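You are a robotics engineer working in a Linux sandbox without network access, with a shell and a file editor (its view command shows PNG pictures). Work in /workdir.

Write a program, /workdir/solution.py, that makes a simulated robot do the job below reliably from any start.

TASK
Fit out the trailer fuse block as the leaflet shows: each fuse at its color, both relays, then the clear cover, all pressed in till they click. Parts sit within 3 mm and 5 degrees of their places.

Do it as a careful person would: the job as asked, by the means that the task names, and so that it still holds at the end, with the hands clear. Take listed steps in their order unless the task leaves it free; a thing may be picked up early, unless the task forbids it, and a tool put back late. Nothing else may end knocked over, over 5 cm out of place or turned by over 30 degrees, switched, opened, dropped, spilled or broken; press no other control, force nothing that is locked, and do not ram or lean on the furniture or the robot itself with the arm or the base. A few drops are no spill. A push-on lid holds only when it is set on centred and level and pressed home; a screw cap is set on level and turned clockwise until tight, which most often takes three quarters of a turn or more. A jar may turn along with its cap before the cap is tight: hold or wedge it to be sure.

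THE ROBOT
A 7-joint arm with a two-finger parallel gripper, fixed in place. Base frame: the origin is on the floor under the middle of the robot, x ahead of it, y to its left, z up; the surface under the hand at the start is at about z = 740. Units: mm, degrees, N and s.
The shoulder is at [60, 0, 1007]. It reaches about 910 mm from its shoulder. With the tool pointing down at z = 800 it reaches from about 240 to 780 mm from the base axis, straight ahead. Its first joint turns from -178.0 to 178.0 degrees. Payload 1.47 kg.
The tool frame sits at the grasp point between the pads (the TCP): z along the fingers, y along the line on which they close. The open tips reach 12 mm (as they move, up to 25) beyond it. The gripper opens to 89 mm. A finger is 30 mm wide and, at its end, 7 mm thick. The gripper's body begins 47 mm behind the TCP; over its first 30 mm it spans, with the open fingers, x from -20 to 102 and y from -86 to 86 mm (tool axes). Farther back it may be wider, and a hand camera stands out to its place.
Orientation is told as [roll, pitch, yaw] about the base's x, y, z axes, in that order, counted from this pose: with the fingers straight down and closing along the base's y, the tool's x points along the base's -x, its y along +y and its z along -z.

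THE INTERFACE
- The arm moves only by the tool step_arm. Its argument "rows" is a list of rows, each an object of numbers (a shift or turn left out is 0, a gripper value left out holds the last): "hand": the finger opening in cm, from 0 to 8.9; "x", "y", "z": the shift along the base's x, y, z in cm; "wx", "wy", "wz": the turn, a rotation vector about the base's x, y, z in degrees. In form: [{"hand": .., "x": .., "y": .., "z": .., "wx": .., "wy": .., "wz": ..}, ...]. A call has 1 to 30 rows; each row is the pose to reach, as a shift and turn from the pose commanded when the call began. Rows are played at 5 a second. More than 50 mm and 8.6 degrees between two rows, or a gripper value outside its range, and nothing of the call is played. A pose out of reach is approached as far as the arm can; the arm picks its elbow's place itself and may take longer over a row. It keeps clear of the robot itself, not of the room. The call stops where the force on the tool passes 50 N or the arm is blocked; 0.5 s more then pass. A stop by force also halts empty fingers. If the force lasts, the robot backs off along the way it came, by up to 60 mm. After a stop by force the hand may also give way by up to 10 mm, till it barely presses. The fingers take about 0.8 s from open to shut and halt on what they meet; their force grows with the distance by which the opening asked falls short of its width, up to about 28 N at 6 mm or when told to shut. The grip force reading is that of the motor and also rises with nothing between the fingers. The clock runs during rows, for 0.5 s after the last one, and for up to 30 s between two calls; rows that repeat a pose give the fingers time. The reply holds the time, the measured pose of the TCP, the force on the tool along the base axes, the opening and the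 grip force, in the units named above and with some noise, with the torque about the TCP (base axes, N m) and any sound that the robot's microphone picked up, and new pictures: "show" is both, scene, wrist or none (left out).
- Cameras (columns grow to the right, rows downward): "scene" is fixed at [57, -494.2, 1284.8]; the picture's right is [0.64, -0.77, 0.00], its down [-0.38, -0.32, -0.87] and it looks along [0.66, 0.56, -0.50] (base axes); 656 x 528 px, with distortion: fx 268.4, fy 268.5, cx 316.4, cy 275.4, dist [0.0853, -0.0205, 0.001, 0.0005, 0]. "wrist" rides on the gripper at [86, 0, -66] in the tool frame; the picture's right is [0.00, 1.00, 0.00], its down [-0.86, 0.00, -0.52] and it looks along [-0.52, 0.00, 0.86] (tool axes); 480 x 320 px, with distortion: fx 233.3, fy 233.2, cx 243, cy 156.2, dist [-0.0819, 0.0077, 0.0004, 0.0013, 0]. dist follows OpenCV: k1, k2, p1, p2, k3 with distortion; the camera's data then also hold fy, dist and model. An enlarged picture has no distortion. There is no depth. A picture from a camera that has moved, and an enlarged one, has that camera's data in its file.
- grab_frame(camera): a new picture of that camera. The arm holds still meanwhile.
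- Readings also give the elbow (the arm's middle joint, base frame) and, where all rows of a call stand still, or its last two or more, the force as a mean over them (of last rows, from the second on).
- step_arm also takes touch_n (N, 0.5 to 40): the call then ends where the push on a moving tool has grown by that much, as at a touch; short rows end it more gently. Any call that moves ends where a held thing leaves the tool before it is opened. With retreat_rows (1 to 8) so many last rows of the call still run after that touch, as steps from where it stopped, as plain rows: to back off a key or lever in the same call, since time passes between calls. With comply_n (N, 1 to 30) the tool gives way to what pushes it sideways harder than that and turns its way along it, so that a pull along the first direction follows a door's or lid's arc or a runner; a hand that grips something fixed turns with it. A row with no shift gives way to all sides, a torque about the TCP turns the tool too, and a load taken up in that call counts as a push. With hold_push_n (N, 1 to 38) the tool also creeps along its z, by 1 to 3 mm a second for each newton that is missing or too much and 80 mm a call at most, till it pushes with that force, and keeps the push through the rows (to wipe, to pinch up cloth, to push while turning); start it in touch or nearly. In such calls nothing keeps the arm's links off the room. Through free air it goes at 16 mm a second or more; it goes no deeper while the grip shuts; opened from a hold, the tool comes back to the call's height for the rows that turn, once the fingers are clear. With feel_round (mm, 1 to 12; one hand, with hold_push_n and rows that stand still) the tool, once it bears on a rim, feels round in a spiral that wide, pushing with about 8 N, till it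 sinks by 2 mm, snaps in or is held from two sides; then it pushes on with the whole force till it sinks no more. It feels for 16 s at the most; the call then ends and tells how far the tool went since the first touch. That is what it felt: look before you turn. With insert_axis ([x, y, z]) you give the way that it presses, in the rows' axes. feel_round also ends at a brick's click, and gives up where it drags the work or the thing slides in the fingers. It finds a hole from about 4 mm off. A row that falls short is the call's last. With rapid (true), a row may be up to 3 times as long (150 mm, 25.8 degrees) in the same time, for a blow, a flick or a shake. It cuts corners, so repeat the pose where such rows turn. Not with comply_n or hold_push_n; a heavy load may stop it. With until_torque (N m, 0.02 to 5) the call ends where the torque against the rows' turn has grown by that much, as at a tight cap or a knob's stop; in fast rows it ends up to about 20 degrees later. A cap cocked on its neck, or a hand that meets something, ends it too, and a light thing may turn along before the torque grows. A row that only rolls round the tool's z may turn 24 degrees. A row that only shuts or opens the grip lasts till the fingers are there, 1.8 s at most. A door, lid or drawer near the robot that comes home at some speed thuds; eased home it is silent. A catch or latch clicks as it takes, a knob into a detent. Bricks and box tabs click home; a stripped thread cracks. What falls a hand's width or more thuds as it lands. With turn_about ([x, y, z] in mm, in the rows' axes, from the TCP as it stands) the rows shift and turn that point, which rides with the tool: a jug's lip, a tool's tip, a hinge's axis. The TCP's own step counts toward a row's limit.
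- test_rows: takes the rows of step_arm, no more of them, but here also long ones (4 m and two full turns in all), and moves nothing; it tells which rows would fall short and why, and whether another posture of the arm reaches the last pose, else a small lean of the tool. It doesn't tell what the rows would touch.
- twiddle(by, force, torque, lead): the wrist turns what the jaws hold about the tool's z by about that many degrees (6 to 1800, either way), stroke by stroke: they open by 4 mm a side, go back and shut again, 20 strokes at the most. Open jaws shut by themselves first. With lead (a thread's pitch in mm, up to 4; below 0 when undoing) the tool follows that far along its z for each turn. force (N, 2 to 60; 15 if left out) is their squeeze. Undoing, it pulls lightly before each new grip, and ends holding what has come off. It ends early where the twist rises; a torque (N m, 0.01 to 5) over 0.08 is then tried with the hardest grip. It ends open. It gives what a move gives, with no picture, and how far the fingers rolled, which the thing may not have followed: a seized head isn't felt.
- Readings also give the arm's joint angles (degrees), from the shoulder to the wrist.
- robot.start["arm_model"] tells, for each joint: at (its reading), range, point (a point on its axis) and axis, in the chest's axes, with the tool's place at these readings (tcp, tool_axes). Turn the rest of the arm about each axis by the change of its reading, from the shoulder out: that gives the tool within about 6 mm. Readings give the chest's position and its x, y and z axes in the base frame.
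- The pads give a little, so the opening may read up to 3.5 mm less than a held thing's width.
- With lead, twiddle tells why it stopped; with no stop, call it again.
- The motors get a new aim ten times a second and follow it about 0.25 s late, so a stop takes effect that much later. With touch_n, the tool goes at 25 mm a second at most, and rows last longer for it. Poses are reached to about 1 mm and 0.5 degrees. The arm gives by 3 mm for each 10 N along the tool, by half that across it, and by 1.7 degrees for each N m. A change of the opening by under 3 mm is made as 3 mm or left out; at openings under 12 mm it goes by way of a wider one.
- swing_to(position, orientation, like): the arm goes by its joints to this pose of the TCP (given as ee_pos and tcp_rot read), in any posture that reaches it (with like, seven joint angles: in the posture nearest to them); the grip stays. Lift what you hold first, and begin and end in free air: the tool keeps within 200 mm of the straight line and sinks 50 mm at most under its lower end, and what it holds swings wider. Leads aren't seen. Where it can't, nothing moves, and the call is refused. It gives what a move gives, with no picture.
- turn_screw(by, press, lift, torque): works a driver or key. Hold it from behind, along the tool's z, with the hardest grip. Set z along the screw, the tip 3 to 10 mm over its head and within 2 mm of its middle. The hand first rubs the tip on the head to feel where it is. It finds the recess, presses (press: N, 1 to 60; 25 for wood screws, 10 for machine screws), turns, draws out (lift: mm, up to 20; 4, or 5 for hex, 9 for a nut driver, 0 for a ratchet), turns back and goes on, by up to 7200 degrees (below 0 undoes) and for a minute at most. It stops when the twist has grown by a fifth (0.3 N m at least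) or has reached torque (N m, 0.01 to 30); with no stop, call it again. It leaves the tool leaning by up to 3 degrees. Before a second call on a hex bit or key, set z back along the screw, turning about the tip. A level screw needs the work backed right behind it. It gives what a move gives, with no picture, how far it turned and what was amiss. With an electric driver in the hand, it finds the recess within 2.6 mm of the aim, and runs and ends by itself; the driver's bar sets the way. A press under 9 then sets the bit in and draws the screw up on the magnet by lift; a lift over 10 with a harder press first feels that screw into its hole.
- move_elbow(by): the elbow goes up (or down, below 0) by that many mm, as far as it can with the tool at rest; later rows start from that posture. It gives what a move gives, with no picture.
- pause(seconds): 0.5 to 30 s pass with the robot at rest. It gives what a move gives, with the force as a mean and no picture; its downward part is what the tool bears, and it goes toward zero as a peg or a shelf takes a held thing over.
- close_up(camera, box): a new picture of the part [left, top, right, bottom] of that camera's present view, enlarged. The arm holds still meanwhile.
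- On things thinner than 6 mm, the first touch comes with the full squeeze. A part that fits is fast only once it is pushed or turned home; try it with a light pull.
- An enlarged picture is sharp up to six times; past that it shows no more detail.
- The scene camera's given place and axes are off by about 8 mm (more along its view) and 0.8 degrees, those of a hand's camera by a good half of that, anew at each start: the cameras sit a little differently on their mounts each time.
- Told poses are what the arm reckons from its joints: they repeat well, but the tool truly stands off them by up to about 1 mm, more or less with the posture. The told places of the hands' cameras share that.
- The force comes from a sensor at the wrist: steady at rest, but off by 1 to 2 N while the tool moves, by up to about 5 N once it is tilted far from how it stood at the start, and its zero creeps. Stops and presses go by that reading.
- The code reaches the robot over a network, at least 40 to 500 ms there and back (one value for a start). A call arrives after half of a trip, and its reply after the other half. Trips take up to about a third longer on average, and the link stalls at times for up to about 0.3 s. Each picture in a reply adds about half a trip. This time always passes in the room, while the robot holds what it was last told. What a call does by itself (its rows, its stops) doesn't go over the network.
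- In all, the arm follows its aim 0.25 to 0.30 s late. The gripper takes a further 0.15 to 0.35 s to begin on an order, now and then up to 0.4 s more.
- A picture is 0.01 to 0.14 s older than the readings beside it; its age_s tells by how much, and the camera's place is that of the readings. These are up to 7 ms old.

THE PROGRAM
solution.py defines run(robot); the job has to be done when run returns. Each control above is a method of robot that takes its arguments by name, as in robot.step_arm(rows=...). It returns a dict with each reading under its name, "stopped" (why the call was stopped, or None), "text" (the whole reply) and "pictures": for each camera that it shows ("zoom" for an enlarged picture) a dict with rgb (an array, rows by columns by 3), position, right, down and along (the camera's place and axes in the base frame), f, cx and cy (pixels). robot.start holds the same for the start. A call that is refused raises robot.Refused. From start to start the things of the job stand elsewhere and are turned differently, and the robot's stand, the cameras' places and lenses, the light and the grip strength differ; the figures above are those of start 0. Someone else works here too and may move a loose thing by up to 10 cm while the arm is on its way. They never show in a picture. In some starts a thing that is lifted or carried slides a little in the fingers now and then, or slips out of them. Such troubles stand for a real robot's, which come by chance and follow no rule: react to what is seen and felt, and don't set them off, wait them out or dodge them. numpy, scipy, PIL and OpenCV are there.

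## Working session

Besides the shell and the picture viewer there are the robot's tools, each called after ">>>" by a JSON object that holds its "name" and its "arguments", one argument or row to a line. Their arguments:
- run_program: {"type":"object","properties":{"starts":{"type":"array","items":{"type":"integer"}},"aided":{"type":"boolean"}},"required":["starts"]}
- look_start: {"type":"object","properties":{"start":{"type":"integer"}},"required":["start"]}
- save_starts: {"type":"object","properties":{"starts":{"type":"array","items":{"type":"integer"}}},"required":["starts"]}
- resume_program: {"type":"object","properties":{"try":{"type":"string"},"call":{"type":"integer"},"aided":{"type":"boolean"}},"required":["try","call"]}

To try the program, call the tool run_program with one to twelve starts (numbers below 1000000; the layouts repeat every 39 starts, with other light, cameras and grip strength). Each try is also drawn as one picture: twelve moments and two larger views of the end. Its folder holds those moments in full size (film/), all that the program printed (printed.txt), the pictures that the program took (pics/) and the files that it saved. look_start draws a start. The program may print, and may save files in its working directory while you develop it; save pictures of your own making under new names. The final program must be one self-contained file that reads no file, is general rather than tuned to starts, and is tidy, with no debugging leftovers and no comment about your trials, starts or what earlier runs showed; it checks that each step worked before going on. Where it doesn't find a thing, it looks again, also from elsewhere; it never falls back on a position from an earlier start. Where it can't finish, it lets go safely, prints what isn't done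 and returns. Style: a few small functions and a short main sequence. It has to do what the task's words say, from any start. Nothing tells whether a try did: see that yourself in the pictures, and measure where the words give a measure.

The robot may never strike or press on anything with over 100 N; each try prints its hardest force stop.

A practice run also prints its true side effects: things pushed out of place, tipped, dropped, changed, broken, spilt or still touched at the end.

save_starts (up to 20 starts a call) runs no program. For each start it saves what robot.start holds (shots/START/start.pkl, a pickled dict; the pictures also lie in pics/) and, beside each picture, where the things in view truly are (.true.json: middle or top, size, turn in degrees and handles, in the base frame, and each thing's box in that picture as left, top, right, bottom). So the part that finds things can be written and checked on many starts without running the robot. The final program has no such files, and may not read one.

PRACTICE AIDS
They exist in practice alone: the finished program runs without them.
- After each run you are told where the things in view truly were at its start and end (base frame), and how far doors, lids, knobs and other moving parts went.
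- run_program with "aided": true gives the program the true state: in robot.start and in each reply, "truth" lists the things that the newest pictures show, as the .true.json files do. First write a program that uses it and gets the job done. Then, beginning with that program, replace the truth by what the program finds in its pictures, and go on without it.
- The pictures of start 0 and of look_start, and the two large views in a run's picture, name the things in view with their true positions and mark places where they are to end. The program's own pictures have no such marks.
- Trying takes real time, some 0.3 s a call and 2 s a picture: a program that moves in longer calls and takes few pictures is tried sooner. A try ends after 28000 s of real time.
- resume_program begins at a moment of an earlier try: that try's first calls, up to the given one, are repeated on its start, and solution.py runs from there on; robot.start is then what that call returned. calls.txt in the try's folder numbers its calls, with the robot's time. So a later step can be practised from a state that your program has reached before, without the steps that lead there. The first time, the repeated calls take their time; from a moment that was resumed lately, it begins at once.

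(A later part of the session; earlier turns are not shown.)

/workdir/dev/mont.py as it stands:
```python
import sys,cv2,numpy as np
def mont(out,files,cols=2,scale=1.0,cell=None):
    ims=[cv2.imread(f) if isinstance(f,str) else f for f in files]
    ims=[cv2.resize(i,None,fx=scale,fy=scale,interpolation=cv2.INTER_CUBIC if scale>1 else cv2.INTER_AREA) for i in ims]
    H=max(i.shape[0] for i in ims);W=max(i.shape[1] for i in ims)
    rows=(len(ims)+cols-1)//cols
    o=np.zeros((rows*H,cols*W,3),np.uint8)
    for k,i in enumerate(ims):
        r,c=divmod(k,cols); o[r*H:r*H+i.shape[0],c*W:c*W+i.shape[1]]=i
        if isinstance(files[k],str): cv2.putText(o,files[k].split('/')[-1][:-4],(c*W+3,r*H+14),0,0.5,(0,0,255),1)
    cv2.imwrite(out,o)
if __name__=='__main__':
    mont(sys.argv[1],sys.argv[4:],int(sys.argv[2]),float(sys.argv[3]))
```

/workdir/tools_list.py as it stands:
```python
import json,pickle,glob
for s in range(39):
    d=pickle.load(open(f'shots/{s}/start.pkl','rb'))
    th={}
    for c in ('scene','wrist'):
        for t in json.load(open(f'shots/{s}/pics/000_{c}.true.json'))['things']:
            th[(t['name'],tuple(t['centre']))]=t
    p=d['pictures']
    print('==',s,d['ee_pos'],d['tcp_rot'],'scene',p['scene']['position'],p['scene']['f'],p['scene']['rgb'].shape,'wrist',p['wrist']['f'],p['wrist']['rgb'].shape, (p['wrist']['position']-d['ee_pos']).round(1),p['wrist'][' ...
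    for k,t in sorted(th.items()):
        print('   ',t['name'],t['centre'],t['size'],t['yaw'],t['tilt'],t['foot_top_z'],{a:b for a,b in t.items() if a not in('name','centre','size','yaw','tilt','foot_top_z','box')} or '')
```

View /workdir/pics/a.png

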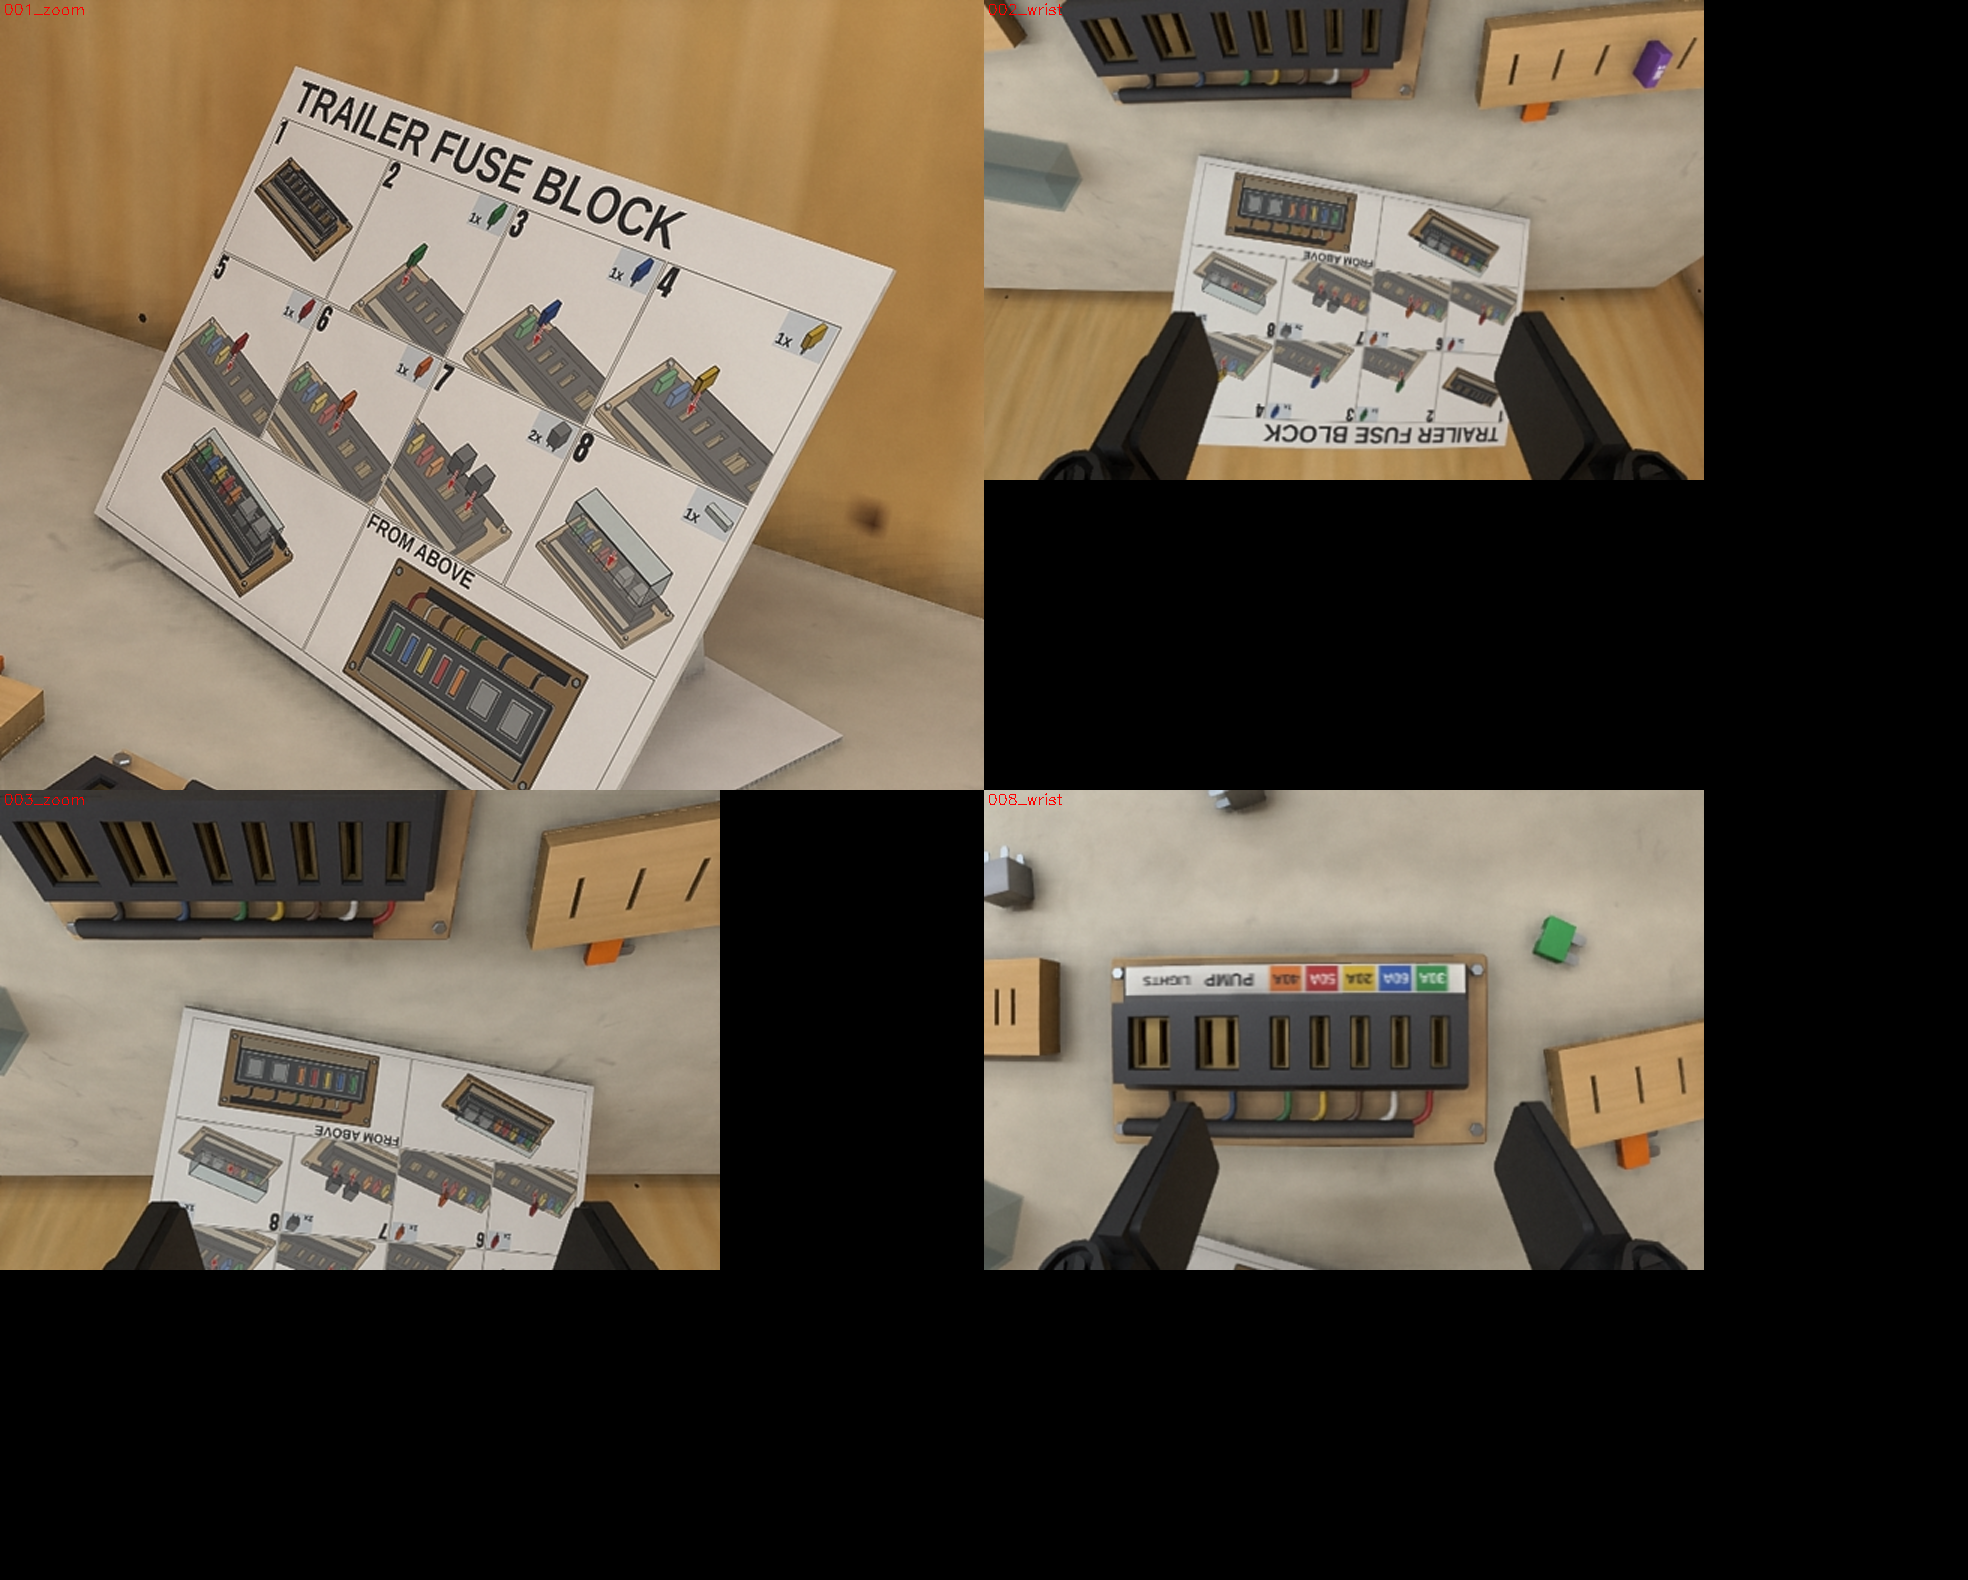

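View /workdir/pics/b.png

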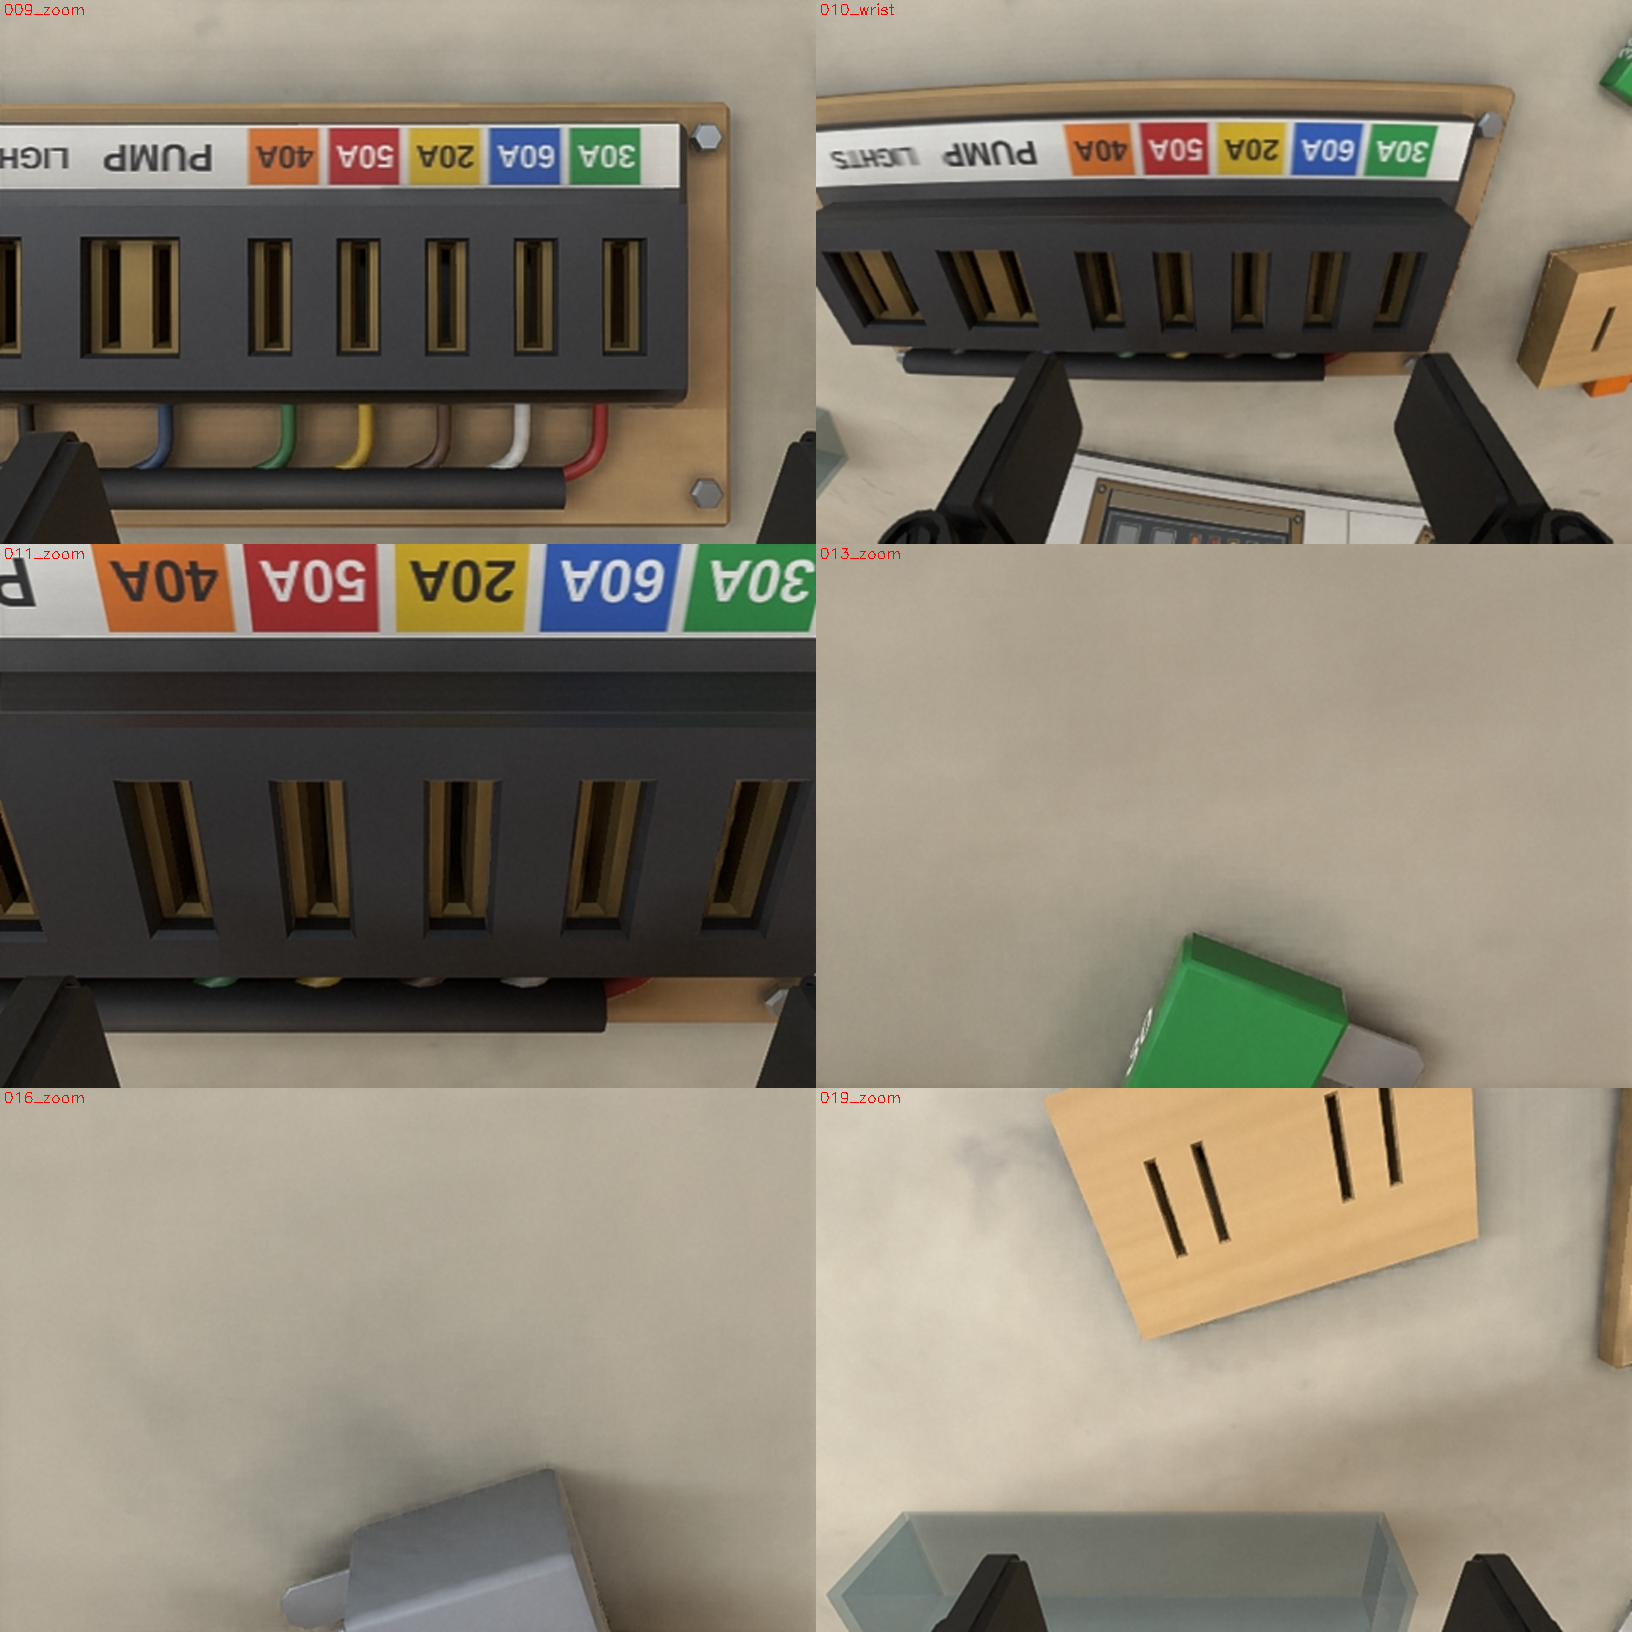

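```bash
cd /workdir
cat > dev/base1.py <<'E'
import numpy as np, cv2, pickle
from scipy.spatial.transform import Rotation as Rot
R0=np.diag([-1.,1,-1])
def rot_of(r): return Rot.from_euler('xyz',r['tcp_rot'],degrees=True).as_matrix()@R0
def E(roll=0,pitch=0,yaw=0): return Rot.from_euler('xyz',[roll,pitch,yaw],degrees=True).as_matrix()@R0
def rpy(R): return Rot.from_matrix(R@R0).as_euler('xyz',degrees=True)
def rv(v): return Rot.from_rotvec(v,degrees=True).as_matrix()
class Kin:
    def __init__(s,start):
        m=start['arm_model']; s.at=np.array(m['at']); s.lim=np.array(m['range'])
        c=np.array(start['chest position'])
        s.pt=np.array(m['point'])+c; s.ax=np.array(m['axis']); s.ax/=np.linalg.norm(s.ax,axis=1)[:,None]
        s.tcp=np.array(m['tcp'])+c; s.R=Rot.from_matrix(np.array(m['tool_axes']).T).as_matrix()
    def fk(s,q):
        R=np.eye(3);t=np.zeros(3);P=[];A=[]
        rs=Rot.from_rotvec(s.ax*(q-s.at)[:,None],degrees=True).as_matrix()
        for i in range(7):
            P.append(R@s.pt[i]+t);A.append(R@s.ax[i])
            R=R@rs[i]; t=P[-1]-R@s.pt[i]
        return R@s.tcp+t,R@s.R,np.array(P),np.array(A)
    def ik(s,p,R,q,pull=0.1,n=80):
        q=np.array(q,float)
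        for k in range(n):
            pp,RR,P,A=s.fk(q)
            e=np.r_[p-pp,200*Rot.from_matrix(R@RR.T).as_rotvec()]
            J=np.vstack([np.cross(A,pp-P).T,200*A.T])
            Ji=J.T@np.linalg.inv(J@J.T+25*np.eye(6))
            g=np.zeros(7); g[2]=-q[2]*pull if k<n-15 else 0
            dq=np.degrees(Ji@e)+(np.eye(7)-Ji@J)@g
            dq*=min(1,20/max(1e-9,abs(dq).max()))
            q=np.clip(q+dq,s.lim[:,0]+4,s.lim[:,1]-4)
        return q,np.linalg.norm(e)
    def best(s,p,R):
        az=np.degrees(np.arctan2(p[1],p[0]-60)); out=[]
        for q5,q6 in((0,70),(70,70),(-70,70)):
          for q7 in(-120,0,120):
            q,e=s.ik(p,R,[az,10,0,90,q5,q6,q7])
            if e<1: out.append((abs(q[2])+0.3*abs(q[4])+0.1*abs(q[6]),q))
        return min(out,key=lambda o:o[0])[1] if out else None
class Arm:
    def __init__(s,robot):
        s.r=robot; s.last=robot.start; s.kin=Kin(robot.start); s.quiet=False
    p=property(lambda s:np.array(s.last['ee_pos'])); R=property(lambda s:rot_of(s.last))
    def log(s,tag):
        if s.quiet: return
        L=s.last
        ex=[l for l in L['text'].split('\n') if l.split(':')[0] not in('time','ee_pos','tcp_rot','contact_force','wrist_torque','grip_width','finger_force','joint angles','elbow','chest position','chest axes',"joints allow a turn about the tool's z of")]
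        print(tag,'t',L['time'],L['ee_pos'],L['tcp_rot'],'F',L['contact_force'],'T',L['wrist_torque'],'w',L['grip_width'],L['finger_force'],'q',np.round(L['joint angles']).astype(int).tolist(),ex,L['stopped'] or '')
    def go(s,p=None,R=None,hand=None,step=45,settle=1,**kw):
        R=s.R if R is None else R
        p=s.p if p is None else np.array(p,float)
        d=p-s.p; w=Rot.from_matrix(R@s.R.T).as_rotvec(degrees=True)
        n=int(max(1,np.ceil(np.linalg.norm(d)/step),np.ceil(np.linalg.norm(w)/8)))
        rows=[]
        for i in range(1,n+1+settle):
            f=min(1,i/n)
            row=dict(zip(('x','y','z','wx','wy','wz'),[*(d*f/10),*(w*f)]))
            if hand is not None: row['hand']=hand/10
            rows.append({k:float(v) for k,v in row.items()})
        s.last=s.r.step_arm(rows=rows,**kw)
        s.log('go '+str(p.round(1)))
        return s.last
    def grip(s,w,n=3,**kw):
        s.last=s.r.step_arm(rows=[{'hand':w/10}]*n,**kw); s.log('grip %g'%w)
    def swing(s,p,R):
        p=np.array(p,float); q=s.kin.best(p,R)
        kw={} if q is None else dict(like=q.tolist())
        try:
            s.last=s.r.swing_to(position=p.tolist(),orientation=rpy(R).tolist(),**kw)
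        except s.r.Refused as e:
            print('REFUSED',e); return False
        s.log('swing %s %s'%(p.round(1),None if q is None else q.round().astype(int).tolist())); return True
    def save(s,name,r):
        pickle.dump(dict(r,arm={k:v for k,v in s.last.items() if k!='pictures'}),open(name+'.pkl','wb'))
    def zoom(s,name,pt,size,cam='wrist'):
        c=s.r.start['pictures'][cam]
        if cam=='wrist':
            Rt=rot_of(s.r.start); M=s.R@Rt.T
            pos=s.p+M@(c['position']-np.array(s.r.start['ee_pos'])); A=np.array([c['right'],c['down'],c['along']])@M.T
        else: pos=c['position'];A=np.array([c['right'],c['down'],c['along']])
        v=A@(np.array(pt)-pos); u=np.array([c['cx'],c['cy']])+c['f']*v[:2]/v[2]
        H,W=c['rgb'].shape[:2]; h=min(H/2,c['f']*size/v[2]/2); w=h*W/H
        u=np.clip(u,[w,h],[W-w,H-h])
        r=s.r.close_up(camera=cam,box=[int(u[0]-w),int(u[1]-h),int(u[0]+w),int(u[1]+h)]); s.save(name,r); return r
E
cat dev/base1.py > solution.py; cat >> solution.py <<'E'
def run(robot):
    a=Arm(robot)
    a.swing([420,-80,900],E(0,0,90))
    a.go([420,-80,900],E(0,0,90)); a.go([420,-80,900],E(0,0,90))
    for w in (89,59,29,9,0):
        a.grip(w,4)
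        a.go([420,-80,775],E(0,0,90))
        a.go([420,-80,745],touch_n=2,step=2)
        a.last=robot.pause(seconds=0.5); a.log('pause')
        a.go([420,-80,780],show='wrist'); a.save('fing%d'%w,a.last)
    a.grip(29)
    for t in (10,25,35,40,45,50,-10,-25,-45,-55,-65,-72):
        a.go([420,-80,830],a.R)
        R=E(0,t,90)
        a.go([420,-80,830],R)
        z=740+max(24*np.cos(np.radians(t))+15*abs(np.sin(np.radians(t))),102*np.sin(np.radians(t))-47*np.cos(np.radians(t)))
        a.go([420,-80,z+5],R)
        a.go([420,-80,z-25],touch_n=2,step=2)
        a.last=robot.pause(seconds=0.5); a.log('TOUCH %d'%t)
        if t in(45,-65): a.zoom('side%d'%t,a.p+[0,0,40],260,'scene')
    a.go([420,-80,850],a.R)
E
```

```text
(no output)
```

>>> {"name": "run_program", "arguments": {
  "starts": [0],
  "aided": true
}}

```text
start 0: the program crashed; ended at 135 s after 84 calls; force stops 2, the hardest at 64 N; side effects: none; picture: runs/005_start0/film.png
truly, at the start (base frame, mm): red fuse middle [463.0, 339.0, 744.0], turned -7.0 degrees; yellow fuse middle [382.0, 258.0, 744.0], turned -37.0 degrees; green fuse middle [460.0, 55.0, 744.0], turned 67.0 degrees; orange fuse middle [612.0, 119.0, 744.0], turned 119.0 degrees; blue fuse middle [310.0, 20.0, 744.0], turned 44.0 degrees; relay middle [342.0, -186.0, 752.0], turned -71.0 degrees; relay middle [404.0, -367.0, 752.0], turned -171.0 degrees; fuse block cover middle [650.0, -481.0, 765.0], turned 73.0 degrees; purple fuse middle [552.0, 173.0, 765.0], turned -81.0 degrees; fuse holder middle [555.0, 156.0, 750.0], turned -81.0 degrees
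truly, at the end (base frame, mm): red fuse middle [463.0, 339.0, 744.0], turned -7.0 degrees; yellow fuse middle [382.0, 258.0, 744.0], turned -37.0 degrees; green fuse middle [460.0, 55.0, 744.0], turned 67.0 degrees; orange fuse middle [612.0, 119.0, 744.0], turned 119.0 degrees; blue fuse middle [310.0, 20.0, 744.0], turned 44.0 degrees; relay middle [342.0, -186.0, 752.0], turned -71.0 degrees; relay middle [404.0, -367.0, 752.0], turned -171.0 degrees; fuse block cover middle [650.0, -481.0, 765.0], turned 73.0 degrees; fuse holder middle [555.0, 156.0, 750.0], turned -81.0 degrees; purple fuse middle [552.0, 173.0, 765.0], turned -81.0 degrees; relay holder middle [505.0, -380.0, 750.0], turned -90.0 degrees; leaflet middle [824.0, -46.0, 873.0], turned -106.0 degrees
topped in row 3: the force on the tool passed its limit at 54 N (the readings are from after the stop); the commanded pose is now the measured one
go [420.  -80.  741.1] t 128.9 [420.0, -80.2, 781.4] [0.1, -55.1, 89.9] F [0.1, 0.5, 0.2] T [-0.06, 0.0, 0.02] w 28.8 0.1 q [-24, 28, -13, 124, 48, 78, 20] ['stops so far: 1, the hardest at 54 N', "stopped in row 2: the force on the tool changed by as much as was asked; the commanded pose now lies on the row's line, as far along as the tool got"] stopped in row 2: the force on the tool changed by as much as was asked; the commanded pose now lies on the row's line, as far along as the tool got
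TOUCH -55 t 130.3 [420.0, -80.1, 781.3] [0.1, -55.1, 89.9] F [0.3, 0.6, 0.1] T [-0.07, 0.02, 0.03] w 28.8 0.1 q [-24, 28, -13, 124, 48, 78, 20] ['mean force: [0.18, 0.5, 0.15]', 'stops so far: 1, the hardest at 54 N'] 
go [420. -80. 830.] t 131.7 [419.9, -79.7, 830.2] [0.4, -55.2, 89.8] F [-0.2, 0.2, 0.0] T [-0.02, -0.02, -0.03] w 28.8 0.1 q [-23, 20, -14, 125, 45, 82, 25] ['stops so far: 1, the hardest at 54 N'] 
go [420. -80. 830.] t 133.2 [419.9, -80.7, 829.9] [0.3, -65.0, 89.8] F [-0.1, 0.5, -0.1] T [-0.02, -0.01, -0.02] w 28.8 0.1 q [-27, 28, -14, 120, 48, 91, 21] ['stops so far: 1, the hardest at 54 N'] 
go [420.  -80.  768.7] t 134.5 [420.4, -79.3, 801.4] [0.3, -64.7, 89.8] F [-0.4, 0.3, 0.5] T [-0.08, -0.04, -0.05] w 28.8 0.1 q [-27, 32, -13, 119, 49, 89, 19] ['stops so far: 2, the hardest at 64 N', 'stopped in row 3: the force on the tool passed its limit at 64 N (the readings are from after the stop); the commanded pose is now the measured one'] stopped in row 3: the force on the tool passed its limit at 64 N (the readings are from after the stop); the commanded pose is now the measured one
Traceback (most recent call last):
  File "solution.py", line 102, in run
    a.go([420,-80,z-25],touch_n=2,step=2)
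    ~~~~^^^^^^^^^^^^^^^^^^^^^^^^^^^^^^^^^
  File "solution.py", line 60, in go
    s.last=s.r.step_arm(rows=rows,**kw)
           ~~~~~~~~~~~~^^^^^^^^^^^^^^^^
Refused: the rows must be a list of 1 to 30 entries
```

```bash
cd /workdir; grep -E "^(TOUCH|pause|swing|grip)" runs/005_start0/printed.txt | cut -c1-190; head -5 runs/005_start0/printed.txt | cut -c1-250; grep -E "passed its limit" runs/005_start0/printed.txt | cut -c1-200; ls runs/005_start0/pics
```

```text
swing [420. -80. 900.] [-13, -14, 0, 144, 0, 51, 77] t 5.3 [419.9, -81.0, 899.8] [0.0, -0.1, 90.1] F [0.1, 0.4, -0.1] T [-0.06, 0.02, 0.01] w 89.0 0.1 q [-11, -14, -2, 144, 0, 51, 78] [] 
grip 89 t 9.5 [420.0, -79.3, 900.8] [-0.3, 0.3, 89.7] F [0.3, 0.1, -0.1] T [-0.01, 0.04, 0.0] w 89.0 0.1 q [-11, -15, -2, 144, -1, 50, 79] ['mean force: [0.25, -0.12, -0.07]'] 
pause t 14.4 [420.5, -80.2, 768.4] [0.2, -0.2, 90.2] F [0.1, -0.1, 0.1] T [0.02, -0.02, 0.0] w 89.0 0.1 q [-11, 5, -2, 150, 1, 25, 77] ['mean force: [0.04, -0.12, 0.12]'] 
grip 59 t 18.1 [419.8, -80.0, 779.9] [0.2, -0.2, 90.2] F [0.0, -0.1, -0.2] T [0.01, -0.01, 0.0] w 58.9 0.1 q [-11, 3, -2, 150, 0, 27, 77] ['mean force: [-0.11, -0.1, -0.21]'] 
pause t 23.4 [420.2, -79.8, 761.5] [-0.1, 0.2, 89.7] F [0.1, 0.2, 0.3] T [-0.01, 0.03, -0.01] w 58.9 0.6 q [-11, 7, -2, 150, 0, 23, 78] ['mean force: [0.09, 0.17, 0.28]'] 
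grip 29 t 27.0 [419.3, -80.4, 779.9] [-0.1, 0.2, 89.7] F [-0.1, 0.0, -0.1] T [0.01, -0.02, -0.01] w 28.8 0.0 q [-11, 3, -2, 150, 0, 27, 78] ['mean force: [0.02, -0.13, -0.24]'] 
pause t 31.8 [420.1, -80.0, 765.2] [0.2, -0.2, 90.2] F [-0.1, 0.0, 0.5] T [0.01, 0.0, 0.0] w 28.8 0.2 q [-11, 6, -2, 150, 1, 24, 77] ['mean force: [-0.22, -0.03, 0.31]'] 
grip 9 t 35.5 [420.4, -80.1, 779.6] [0.2, -0.2, 90.2] F [-0.1, 0.0, -0.2] T [0.0, -0.02, 0.01] w 9.9 0.1 q [-11, 3, -2, 150, 1, 27, 77] ['mean force: [-0.01, 0.03, -0.08]'] 
pause t 40.4 [419.8, -79.8, 765.3] [0.0, 0.0, 89.9] F [0.3, -0.2, 0.3] T [0.04, 0.04, 0.0] w 9.6 0.1 q [-10, 6, -2, 150, 0, 24, 77] ['mean force: [0.16, -0.14, 0.26]'] 
grip 0 t 43.9 [420.0, -80.0, 780.2] [0.0, 0.0, 89.9] F [-0.2, -0.1, -0.3] T [0.03, -0.04, 0.01] w 0.0 22.3 q [-10, 3, -2, 150, 0, 27, 77] ['mean force: [-0.18, -0.05, -0.32]'] 
pause t 48.8 [420.5, -80.1, 764.3] [0.0, 0.0, 89.9] F [-0.1, 0.4, 0.1] T [-0.05, -0.01, 0.0] w 0.0 23.0 q [-10, 6, -2, 150, 1, 24, 77] ['mean force: [-0.06, 0.29, 0.24]'] 
grip 29 t 52.2 [419.5, -80.5, 779.9] [0.0, 0.0, 89.9] F [0.3, 0.2, 0.1] T [-0.02, 0.05, 0.0] w 28.8 0.0 q [-10, 3, -2, 150, 0, 27, 77] ['mean force: [0.02, 0.26, -0.13]'] 
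TOUCH 10 t 59.5 [419.8, -80.2, 767.3] [0.0, 9.8, 89.8] F [-0.2, 0.1, 0.3] T [0.0, 0.02, 0.02] w 28.8 0.4 q [-12, 5, 1, 150, -24, 24, 102] ['mean force: [-0.18, 0.06, 0.37]'] 
TOUCH 25 t 66.9 [420.2, -80.1, 768.9] [0.0, 24.8, 89.9] F [-0.1, -0.2, 0.6] T [0.06, -0.02, 0.02] w 28.8 0.1 q [-11, 7, 7, 148, -51, 34, 131] ['mean force: [0.01, -0.14, 0.63]'] 
TOUCH 35 t 74.2 [420.1, -80.1, 769.3] [0.1, 35.1, 90.2] F [0.0, 0.1, 0.1] T [-0.01, 0.0, 0.0] w 28.8 0.1 q [-9, 10, 11, 145, -60, 44, 144] ['mean force: [0.11, 0.01, 0.17]'] 
TOUCH 40 t 81.5 [419.8, -80.0, 769.2] [0.5, 40.0, 90.3] F [-0.1, 0.4, 0.3] T [-0.05, 0.02, 0.0] w 28.8 0.1 q [-7, 13, 12, 144, -62, 50, 148] ['mean force: [-0.1, 0.3, 0.36]'] 
TOUCH 45 t 89.8 [420.1, -79.8, 768.5] [-0.2, 44.9, 89.8] F [0.0, 0.1, -0.1] T [-0.05, 0.01, 0.0] w 28.8 0.1 q [-4, 15, 13, 143, -65, 55, 153] ['mean force: [-0.01, 0.13, -0.02]'] 
TOUCH 50 t 99.6 [419.7, -79.7, 767.8] [0.3, 50.2, 90.6] F [0.1, 0.3, 0.5] T [-0.02, 0.0, 0.0] w 28.8 0.1 q [-2, 18, 13, 141, -67, 60, 156] ['mean force: [0.05, 0.23, 0.57]'] 
TOUCH -10 t 108.1 [420.4, -79.8, 767.4] [0.0, -10.0, 89.8] F [-0.2, 0.2, 0.1] T [-0.03, -0.03, 0.0] w 28.8 0.2 q [-10, 7, -6, 147, 21, 30, 56] ['mean force: [0.0, 0.13, 0.0]'] 
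TOUCH -25 t 115.7 [419.8, -79.8, 769.3] [0.0, -25.2, 89.8] F [-0.1, 0.3, 0.3] T [-0.05, -0.02, 0.0] w 28.8 0.1 q [-13, 12, -10, 140, 37, 45, 37] ['mean force: [-0.2, 0.23, 0.37]'] 
TOUCH -45 t 123.3 [419.9, -79.5, 768.6] [0.0, -44.7, 89.7] F [-0.2, 0.3, 0.4] T [-0.07, -0.02, -0.02] w 28.8 0.2 q [-20, 22, -13, 130, 46, 66, 23] ['mean force: [-0.19, 0.24, 0.47]'] 
TOUCH -55 t 130.3 [420.0, -80.1, 781.3] [0.1, -55.1, 89.9] F [0.3, 0.6, 0.1] T [-0.07, 0.02, 0.03] w 28.8 0.1 q [-24, 28, -13, 124, 48, 78, 20] ['mean force: [0.18, 0.5, 0.15]', 'stops so fa
swing [420. -80. 900.] [-13, -14, 0, 144, 0, 51, 77] t 5.3 [419.9, -81.0, 899.8] [0.0, -0.1, 90.1] F [0.1, 0.4, -0.1] T [-0.06, 0.02, 0.01] w 89.0 0.1 q [-11, -14, -2, 144, 0, 51, 78] [] 
go [420. -80. 900.] t 6.6 [420.1, -79.3, 899.7] [0.0, -0.1, 90.2] F [0.2, 0.0, -0.1] T [0.01, 0.03, 0.0] w 89.0 0.0 q [-11, -14, -2, 144, 0, 51, 78] [] 
go [420. -80. 900.] t 7.8 [420.0, -79.4, 900.9] [-0.3, 0.3, 89.7] F [0.1, -0.1, -0.2] T [0.01, 0.01, 0.01] w 89.0 0.1 q [-11, -15, -2, 144, -1, 50, 79] [] 
grip 89 t 9.5 [420.0, -79.3, 900.8] [-0.3, 0.3, 89.7] F [0.3, 0.1, -0.1] T [-0.01, 0.04, 0.0] w 89.0 0.1 q [-11, -15, -2, 144, -1, 50, 79] ['mean force: [0.25, -0.12, -0.07]'] 
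go [420. -80. 775.] t 11.2 [419.7, -80.8, 774.9] [0.3, -0.2, 90.2] F [-0.1, 0.2, 0.0] T [-0.04, -0.01, 0.0] w 89.0 0.1 q [-11, 4, -2, 150, 1, 26, 77] [] 
go [420.  -80.  771.1] t 127.7 [419.9, -80.0, 781.3] [0.2, -55.0, 89.9] F [0.0, 0.8, 0.3] T [-0.09, 0.0, 0.01] w 28.8 0.1 q [-24, 28, -13, 124, 48, 78, 20] ['stops so far: 1, the hardest at 54 N', 'st
go [420.  -80.  768.7] t 134.5 [420.4, -79.3, 801.4] [0.3, -64.7, 89.8] F [-0.4, 0.3, 0.5] T [-0.08, -0.04, -0.05] w 28.8 0.1 q [-27, 32, -13, 119, 49, 89, 19] ['stops so far: 2, the hardest at 64 N',
000_scene.json
000_scene.png
000_wrist.json
000_wrist.png
010_wrist.json
010_wrist.png
017_wrist.json
017_wrist.png
023_wrist.json
023_wrist.png
029_wrist.json
029_wrist.png
036_wrist.json
036_wrist.png
070_zoom.json
070_zoom.png
```

View /workdir/runs/005_start0/film.png

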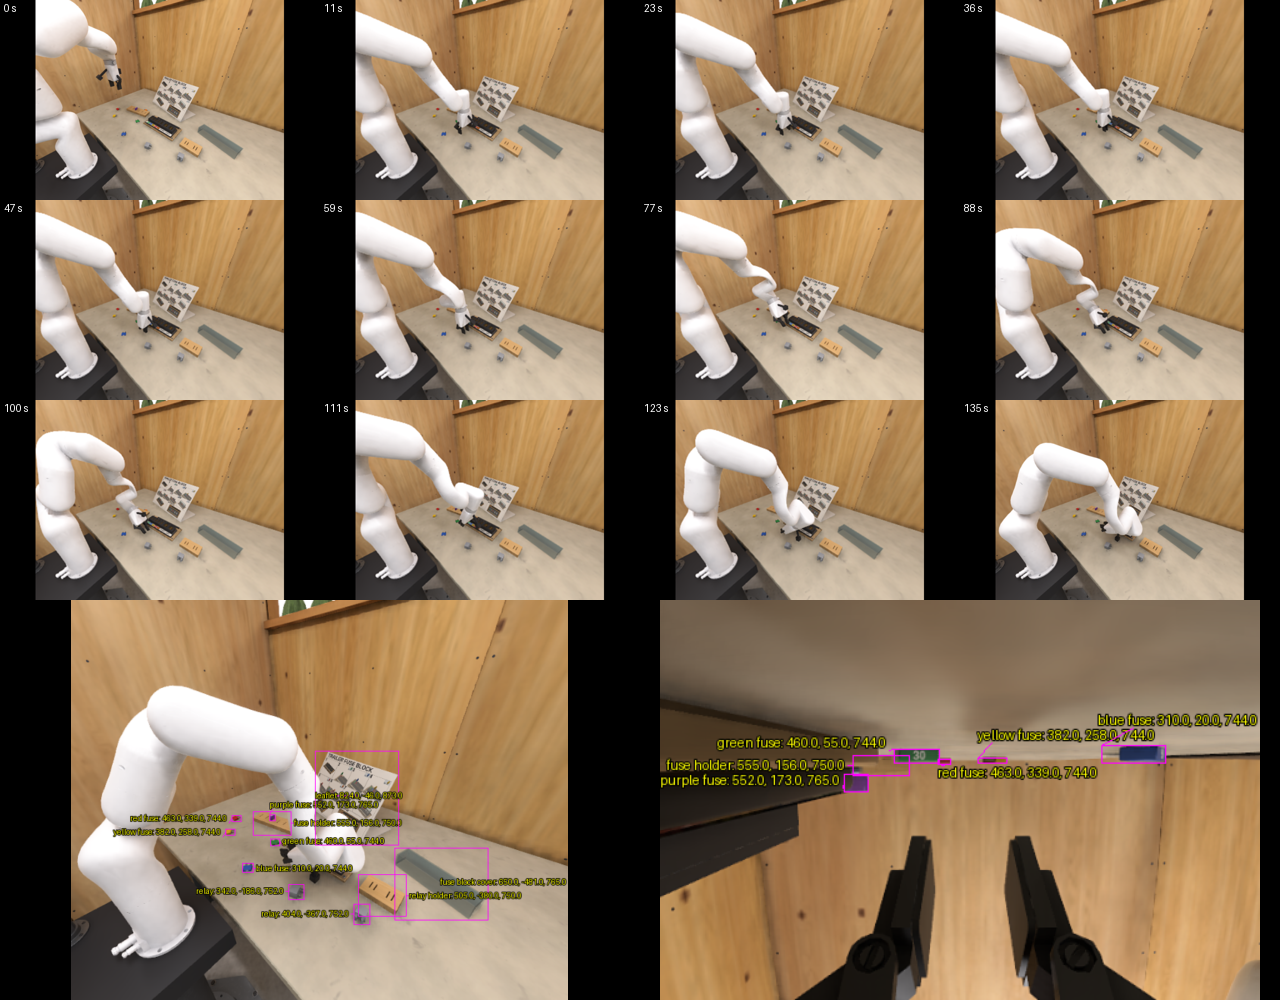

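```bash
cd /workdir
python3 - <<'E'
s=open('/workdir/dev/base1.py').read()
a=s.index("    def go(s,"); b=s.index("    def grip(s")
s=s[:a]+'''    def go(s,p=None,R=None,hand=None,step=45,settle=1,**kw):
        R=s.cR if R is None else R
        p=s.cp if p is None else np.array(p,float)
        d=p-s.cp; w=Rot.from_matrix(R@s.cR.T).as_rotvec(degrees=True)
        n=int(min(30-settle,max(1,np.ceil(np.linalg.norm(d)/step),np.ceil(np.linalg.norm(w)/8))))
        rows=[]
        for i in range(1,n+1+settle):
            f=min(1,i/n)
            row=dict(zip(('x','y','z','wx','wy','wz'),[*(d*f/10),*(w*f)]))
            if hand is not None: row['hand']=hand/10
            rows.append({k:float(v) for k,v in row.items()})
        s.last=s.r.step_arm(rows=rows,**kw)
        T=s.last['text']
        if "row's line" in T:
            f=np.clip((s.p-s.cp)@d/(d@d),0,1); s.cp=s.cp+f*d; s.cR=rv(w*f)@s.cR
        elif s.last['stopped'] or 'out of reach' in T or 'hold_push_n' in kw or 'comply_n' in kw: s.cp,s.cR=s.p,s.R
        else: s.cp,s.cR=p,R
        s.log('go '+str(p.round(1)))
        return s.last
'''+s[b:]
s=s.replace("s.quiet=False","s.quiet=False; s.cp=s.p; s.cR=s.R")
s=s.replace("        s.log('swing","        s.cp,s.cR=p,R\n        s.log('swing")
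s=s.replace('''[l for l in L['text']''','''[l[:70] for l in L['text']''').replace('''"joints allow a turn about the tool's z of")''','''"joints allow a turn about the tool's z of",'stops so far','mean force')''').replace(",L['stopped'] or '')",")")
s+='''    def look(s,name,pt,dist,yaw,pitch=31,size=250):
        R=E(0,pitch,yaw); al=R@np.array([-.518,0,.855])
        s.swing(np.array(pt)-al*dist-R@np.array([86.3,0,-66.4]),R); s.go()
        return s.zoom(name,pt,size)
'''
open('/workdir/dev/base1.py','w').write(s)
E
cat dev/base1.py > solution.py; cat >> solution.py <<'E'
def run(robot):
    a=Arm(robot)
    B=[530,-100,765]
    a.look('B0',B,300,180,31,180)
    a.look('B1',B,220,180,31,180)
    a.zoom('B1a',[530,-40,765],90); a.zoom('B1b',[530,-160,765],90)
    a.look('B2',B,220,180,0,180)
    a.look('B3',B,240,110,20,240)
    a.look('B4',B,240,250,20,240)
    a.look('B5',B,220,90,-15,150)
    a.look('B6',B,220,15,-10,170)
    a.zoom('Bs',B,220,'scene')
    a.look('F0',[460,55,745],170,157,31,50)
    a.look('F1',[460,55,745],170,157,-15,50)
    a.look('F2',[460,55,745],170,67,-10,50)
    a.look('R0',[404,-367,752],180,180,31,55)
    a.look('R1',[404,-367,752],180,100,-15,55)
    a.look('R2',[404,-367,752],180,200,-15,55)
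    a.look('R3',[404,-367,752],180,280,-15,55)
    a.look('C0',[650,-481,765],260,163,31,180)
    a.look('C1',[650,-481,765],260,163,55,180)
    a.zoom('Cs',[650,-481,765],200,'scene')
    for w in(89,40,0):
        a.grip(w,4); a.save('G%d'%w,robot.close_up(camera='wrist',box=[90,120,390,320]))
E
```

```text
(no output)
```

>>> {"name": "run_program", "arguments": {
  "starts": [0]
}}

```text
start 0: the program ran to its end; ended at 88 s after 58 calls; force stops 0; side effects: none; picture: runs/006_start0/film.png
truly, at the start (base frame, mm): red fuse middle [463.0, 339.0, 744.0], turned -7.0 degrees; yellow fuse middle [382.0, 258.0, 744.0], turned -37.0 degrees; green fuse middle [460.0, 55.0, 744.0], turned 67.0 degrees; orange fuse middle [612.0, 119.0, 744.0], turned 119.0 degrees; blue fuse middle [310.0, 20.0, 744.0], turned 44.0 degrees; relay middle [342.0, -186.0, 752.0], turned -71.0 degrees; relay middle [404.0, -367.0, 752.0], turned -171.0 degrees; fuse block cover middle [650.0, -481.0, 765.0], turned 73.0 degrees; purple fuse middle [552.0, 173.0, 765.0], turned -81.0 degrees; fuse holder middle [555.0, 156.0, 750.0], turned -81.0 degrees
truly, at the end (base frame, mm): red fuse middle [463.0, 339.0, 744.0], turned -7.0 degrees; yellow fuse middle [382.0, 258.0, 744.0], turned -37.0 degrees; green fuse middle [460.0, 55.0, 744.0], turned 67.0 degrees; orange fuse middle [612.0, 119.0, 744.0], turned 119.0 degrees; blue fuse middle [310.0, 20.0, 744.0], turned 44.0 degrees; relay middle [342.0, -186.0, 752.0], turned -71.0 degrees; relay middle [404.0, -367.0, 752.0], turned -171.0 degrees; fuse block cover middle [650.0, -481.0, 765.0], turned 73.0 degrees; relay holder middle [505.0, -380.0, 750.0], turned -90.0 degrees
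0, 0.2] T [0.01, 0.09, -0.01] w 89.0 0.1 q [-52, 8, -4, 137, 60, 30, -108] []
go [ 364.9 -367.   830.6] t 55.7 [365.1, -366.8, 831.1] [-0.1, 31.0, 179.9] F [0.3, -0.2, -0.2] T [0.03, 0.04, 0.01] w 89.0 0.1 q [-52, 8, -4, 137, 59, 30, -107] []
swing [ 409.1 -395.9  834.7] [-51, 29, 0, 98, 8, 66, 25] t 59.9 [409.2, -396.6, 835.2] [0.1, -15.0, 99.9] F [0.3, 0.3, -0.1] T [-0.03, 0.05, 0.02] w 89.0 0.0 q [-51, 30, -1, 97, 8, 66, 24] []
go [ 409.1 -395.9  834.7] t 61.2 [409.2, -396.3, 835.1] [0.1, -15.0, 99.9] F [0.2, 0.3, -0.1] T [-0.03, 0.02, 0.01] w 89.0 0.0 q [-51, 30, -1, 98, 8, 66, 24] []
swing [ 431.6 -357.   834.7] [-39, 23, 0, 108, -15, 57, -50] t 64.2 [432.0, -357.0, 834.4] [0.0, -15.0, -160.0] F [0.2, -0.2, -0.2] T [0.01, 0.03, 0.01] w 89.0 0.1 q [-39, 24, 0, 108, -15, 57, -50] []
go [ 431.6 -357.   834.7] t 65.5 [431.8, -357.4, 834.2] [0.1, -15.0, -160.1] F [-0.1, 0.4, -0.2] T [-0.06, -0.01, 0.03] w 89.0 0.0 q [-39, 24, 0, 108, -15, 57, -50] []
swing [ 398.9 -338.1  834.7] [-43, 7, 0, 136, -21, 26, -125] t 68.6 [398.4, -338.3, 834.4] [0.0, -15.0, -80.0] F [0.3, 0.4, -0.2] T [-0.07, 0.04, -0.01] w 89.0 0.0 q [-47, 8, 4, 136, -22, 26, -125] []
go [ 398.9 -338.1  834.7] t 69.9 [399.1, -338.2, 834.3] [0.0, -15.0, -80.1] F [-0.1, 0.2, -0.1] T [-0.03, -0.02, 0.01] w 89.0 0.0 q [-47, 8, 4, 136, -22, 26, -124] []
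swing [ 612.9 -469.6  923.5] [-43, 35, 0, 86, 24, 33, -43] t 73.1 [612.8, -470.1, 923.8] [0.0, 31.1, 162.8] F [-0.2, -0.1, 0.1] T [0.02, 0.01, 0.01] w 89.0 0.1 q [-43, 35, 1, 86, 23, 33, -42] []
go [ 612.9 -469.6  923.5] t 74.4 [612.8, -470.0, 923.6] [0.1, 31.1, 162.9] F [-0.1, -0.1, -0.4] T [0.02, -0.02, 0.02] w 89.0 0.1 q [-43, 35, 1, 86, 23, 32, -42] []
swing [ 554.4 -451.8  894.1] [-45, 26, 0, 107, 102, 23, -120] t 77.5 [554.4, -451.8, 894.5] [0.0, 55.0, 163.3] F [0.0, -0.5, 0.0] T [0.05, 0.03, 0.04] w 89.0 0.0 q [-44, 26, -1, 107, 102, 23, -120] []
go [ 554.4 -451.8  894.1] t 78.8 [554.7, -451.7, 894.4] [0.0, 54.9, 163.3] F [-0.1, -0.6, -0.2] T [0.05, 0.0, 0.06] w 89.0 0.1 q [-44, 26, -1, 107, 102, 23, -120] []
grip 89 t 81.4 [554.7, -451.7, 894.4] [0.0, 54.9, 163.3] F [-0.2, -0.4, 0.1] T [0.04, 0.03, 0.04] w 89.0 0.1 q [-44, 26, -1, 107, 102, 23, -120] []
grip 40 t 84.2 [554.6, -451.8, 894.4] [0.1, 54.9, 163.1] F [0.0, -0.7, 0.3] T [0.07, 0.06, 0.07] w 40.3 0.0 q [-44, 26, -1, 107, 102, 23, -120] []
grip 0 t 87.1 [554.6, -451.8, 894.4] [0.1, 54.9, 163.1] F [0.2, -0.5, 0.5] T [0.07, 0.09, 0.04] w 0.0 20.8 q [-44, 26, -1, 107, 102, 23, -120] []
```

```bash
cd /workdir; cat > dev/pk.py <<'E'
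import pickle,cv2,sys,numpy as np
sys.path.insert(0,'/workdir/dev')
from mont import mont
def load(run,n): return pickle.load(open(f'/workdir/runs/{run}/{n}.pkl','rb'))
def pic(run,n):
    d=load(run,n); return list(d['pictures'].values())[-1]
if __name__=='__main__':
    out,cols,sc,run=sys.argv[1:5]
    ims=[]
    for n in sys.argv[5:]:
        im=pic(run,n)['rgb'][:,:,::-1].copy(); cv2.putText(im,n,(3,14),0,0.5,(0,0,255),1); ims.append(im)
    mont(out,ims,int(cols),float(sc))
E
python3 dev/pk.py pics/a.png 2 1.8 006_start0 B1 B1a B1b B2 B3 B4 B5 B6;  python3 dev/pk.py pics/b.png 3 1.2 006_start0 F0 F1 F2 R0 R1 R2 R3 C0 C1 G89 G40 G0
```

```text
(no output)
```

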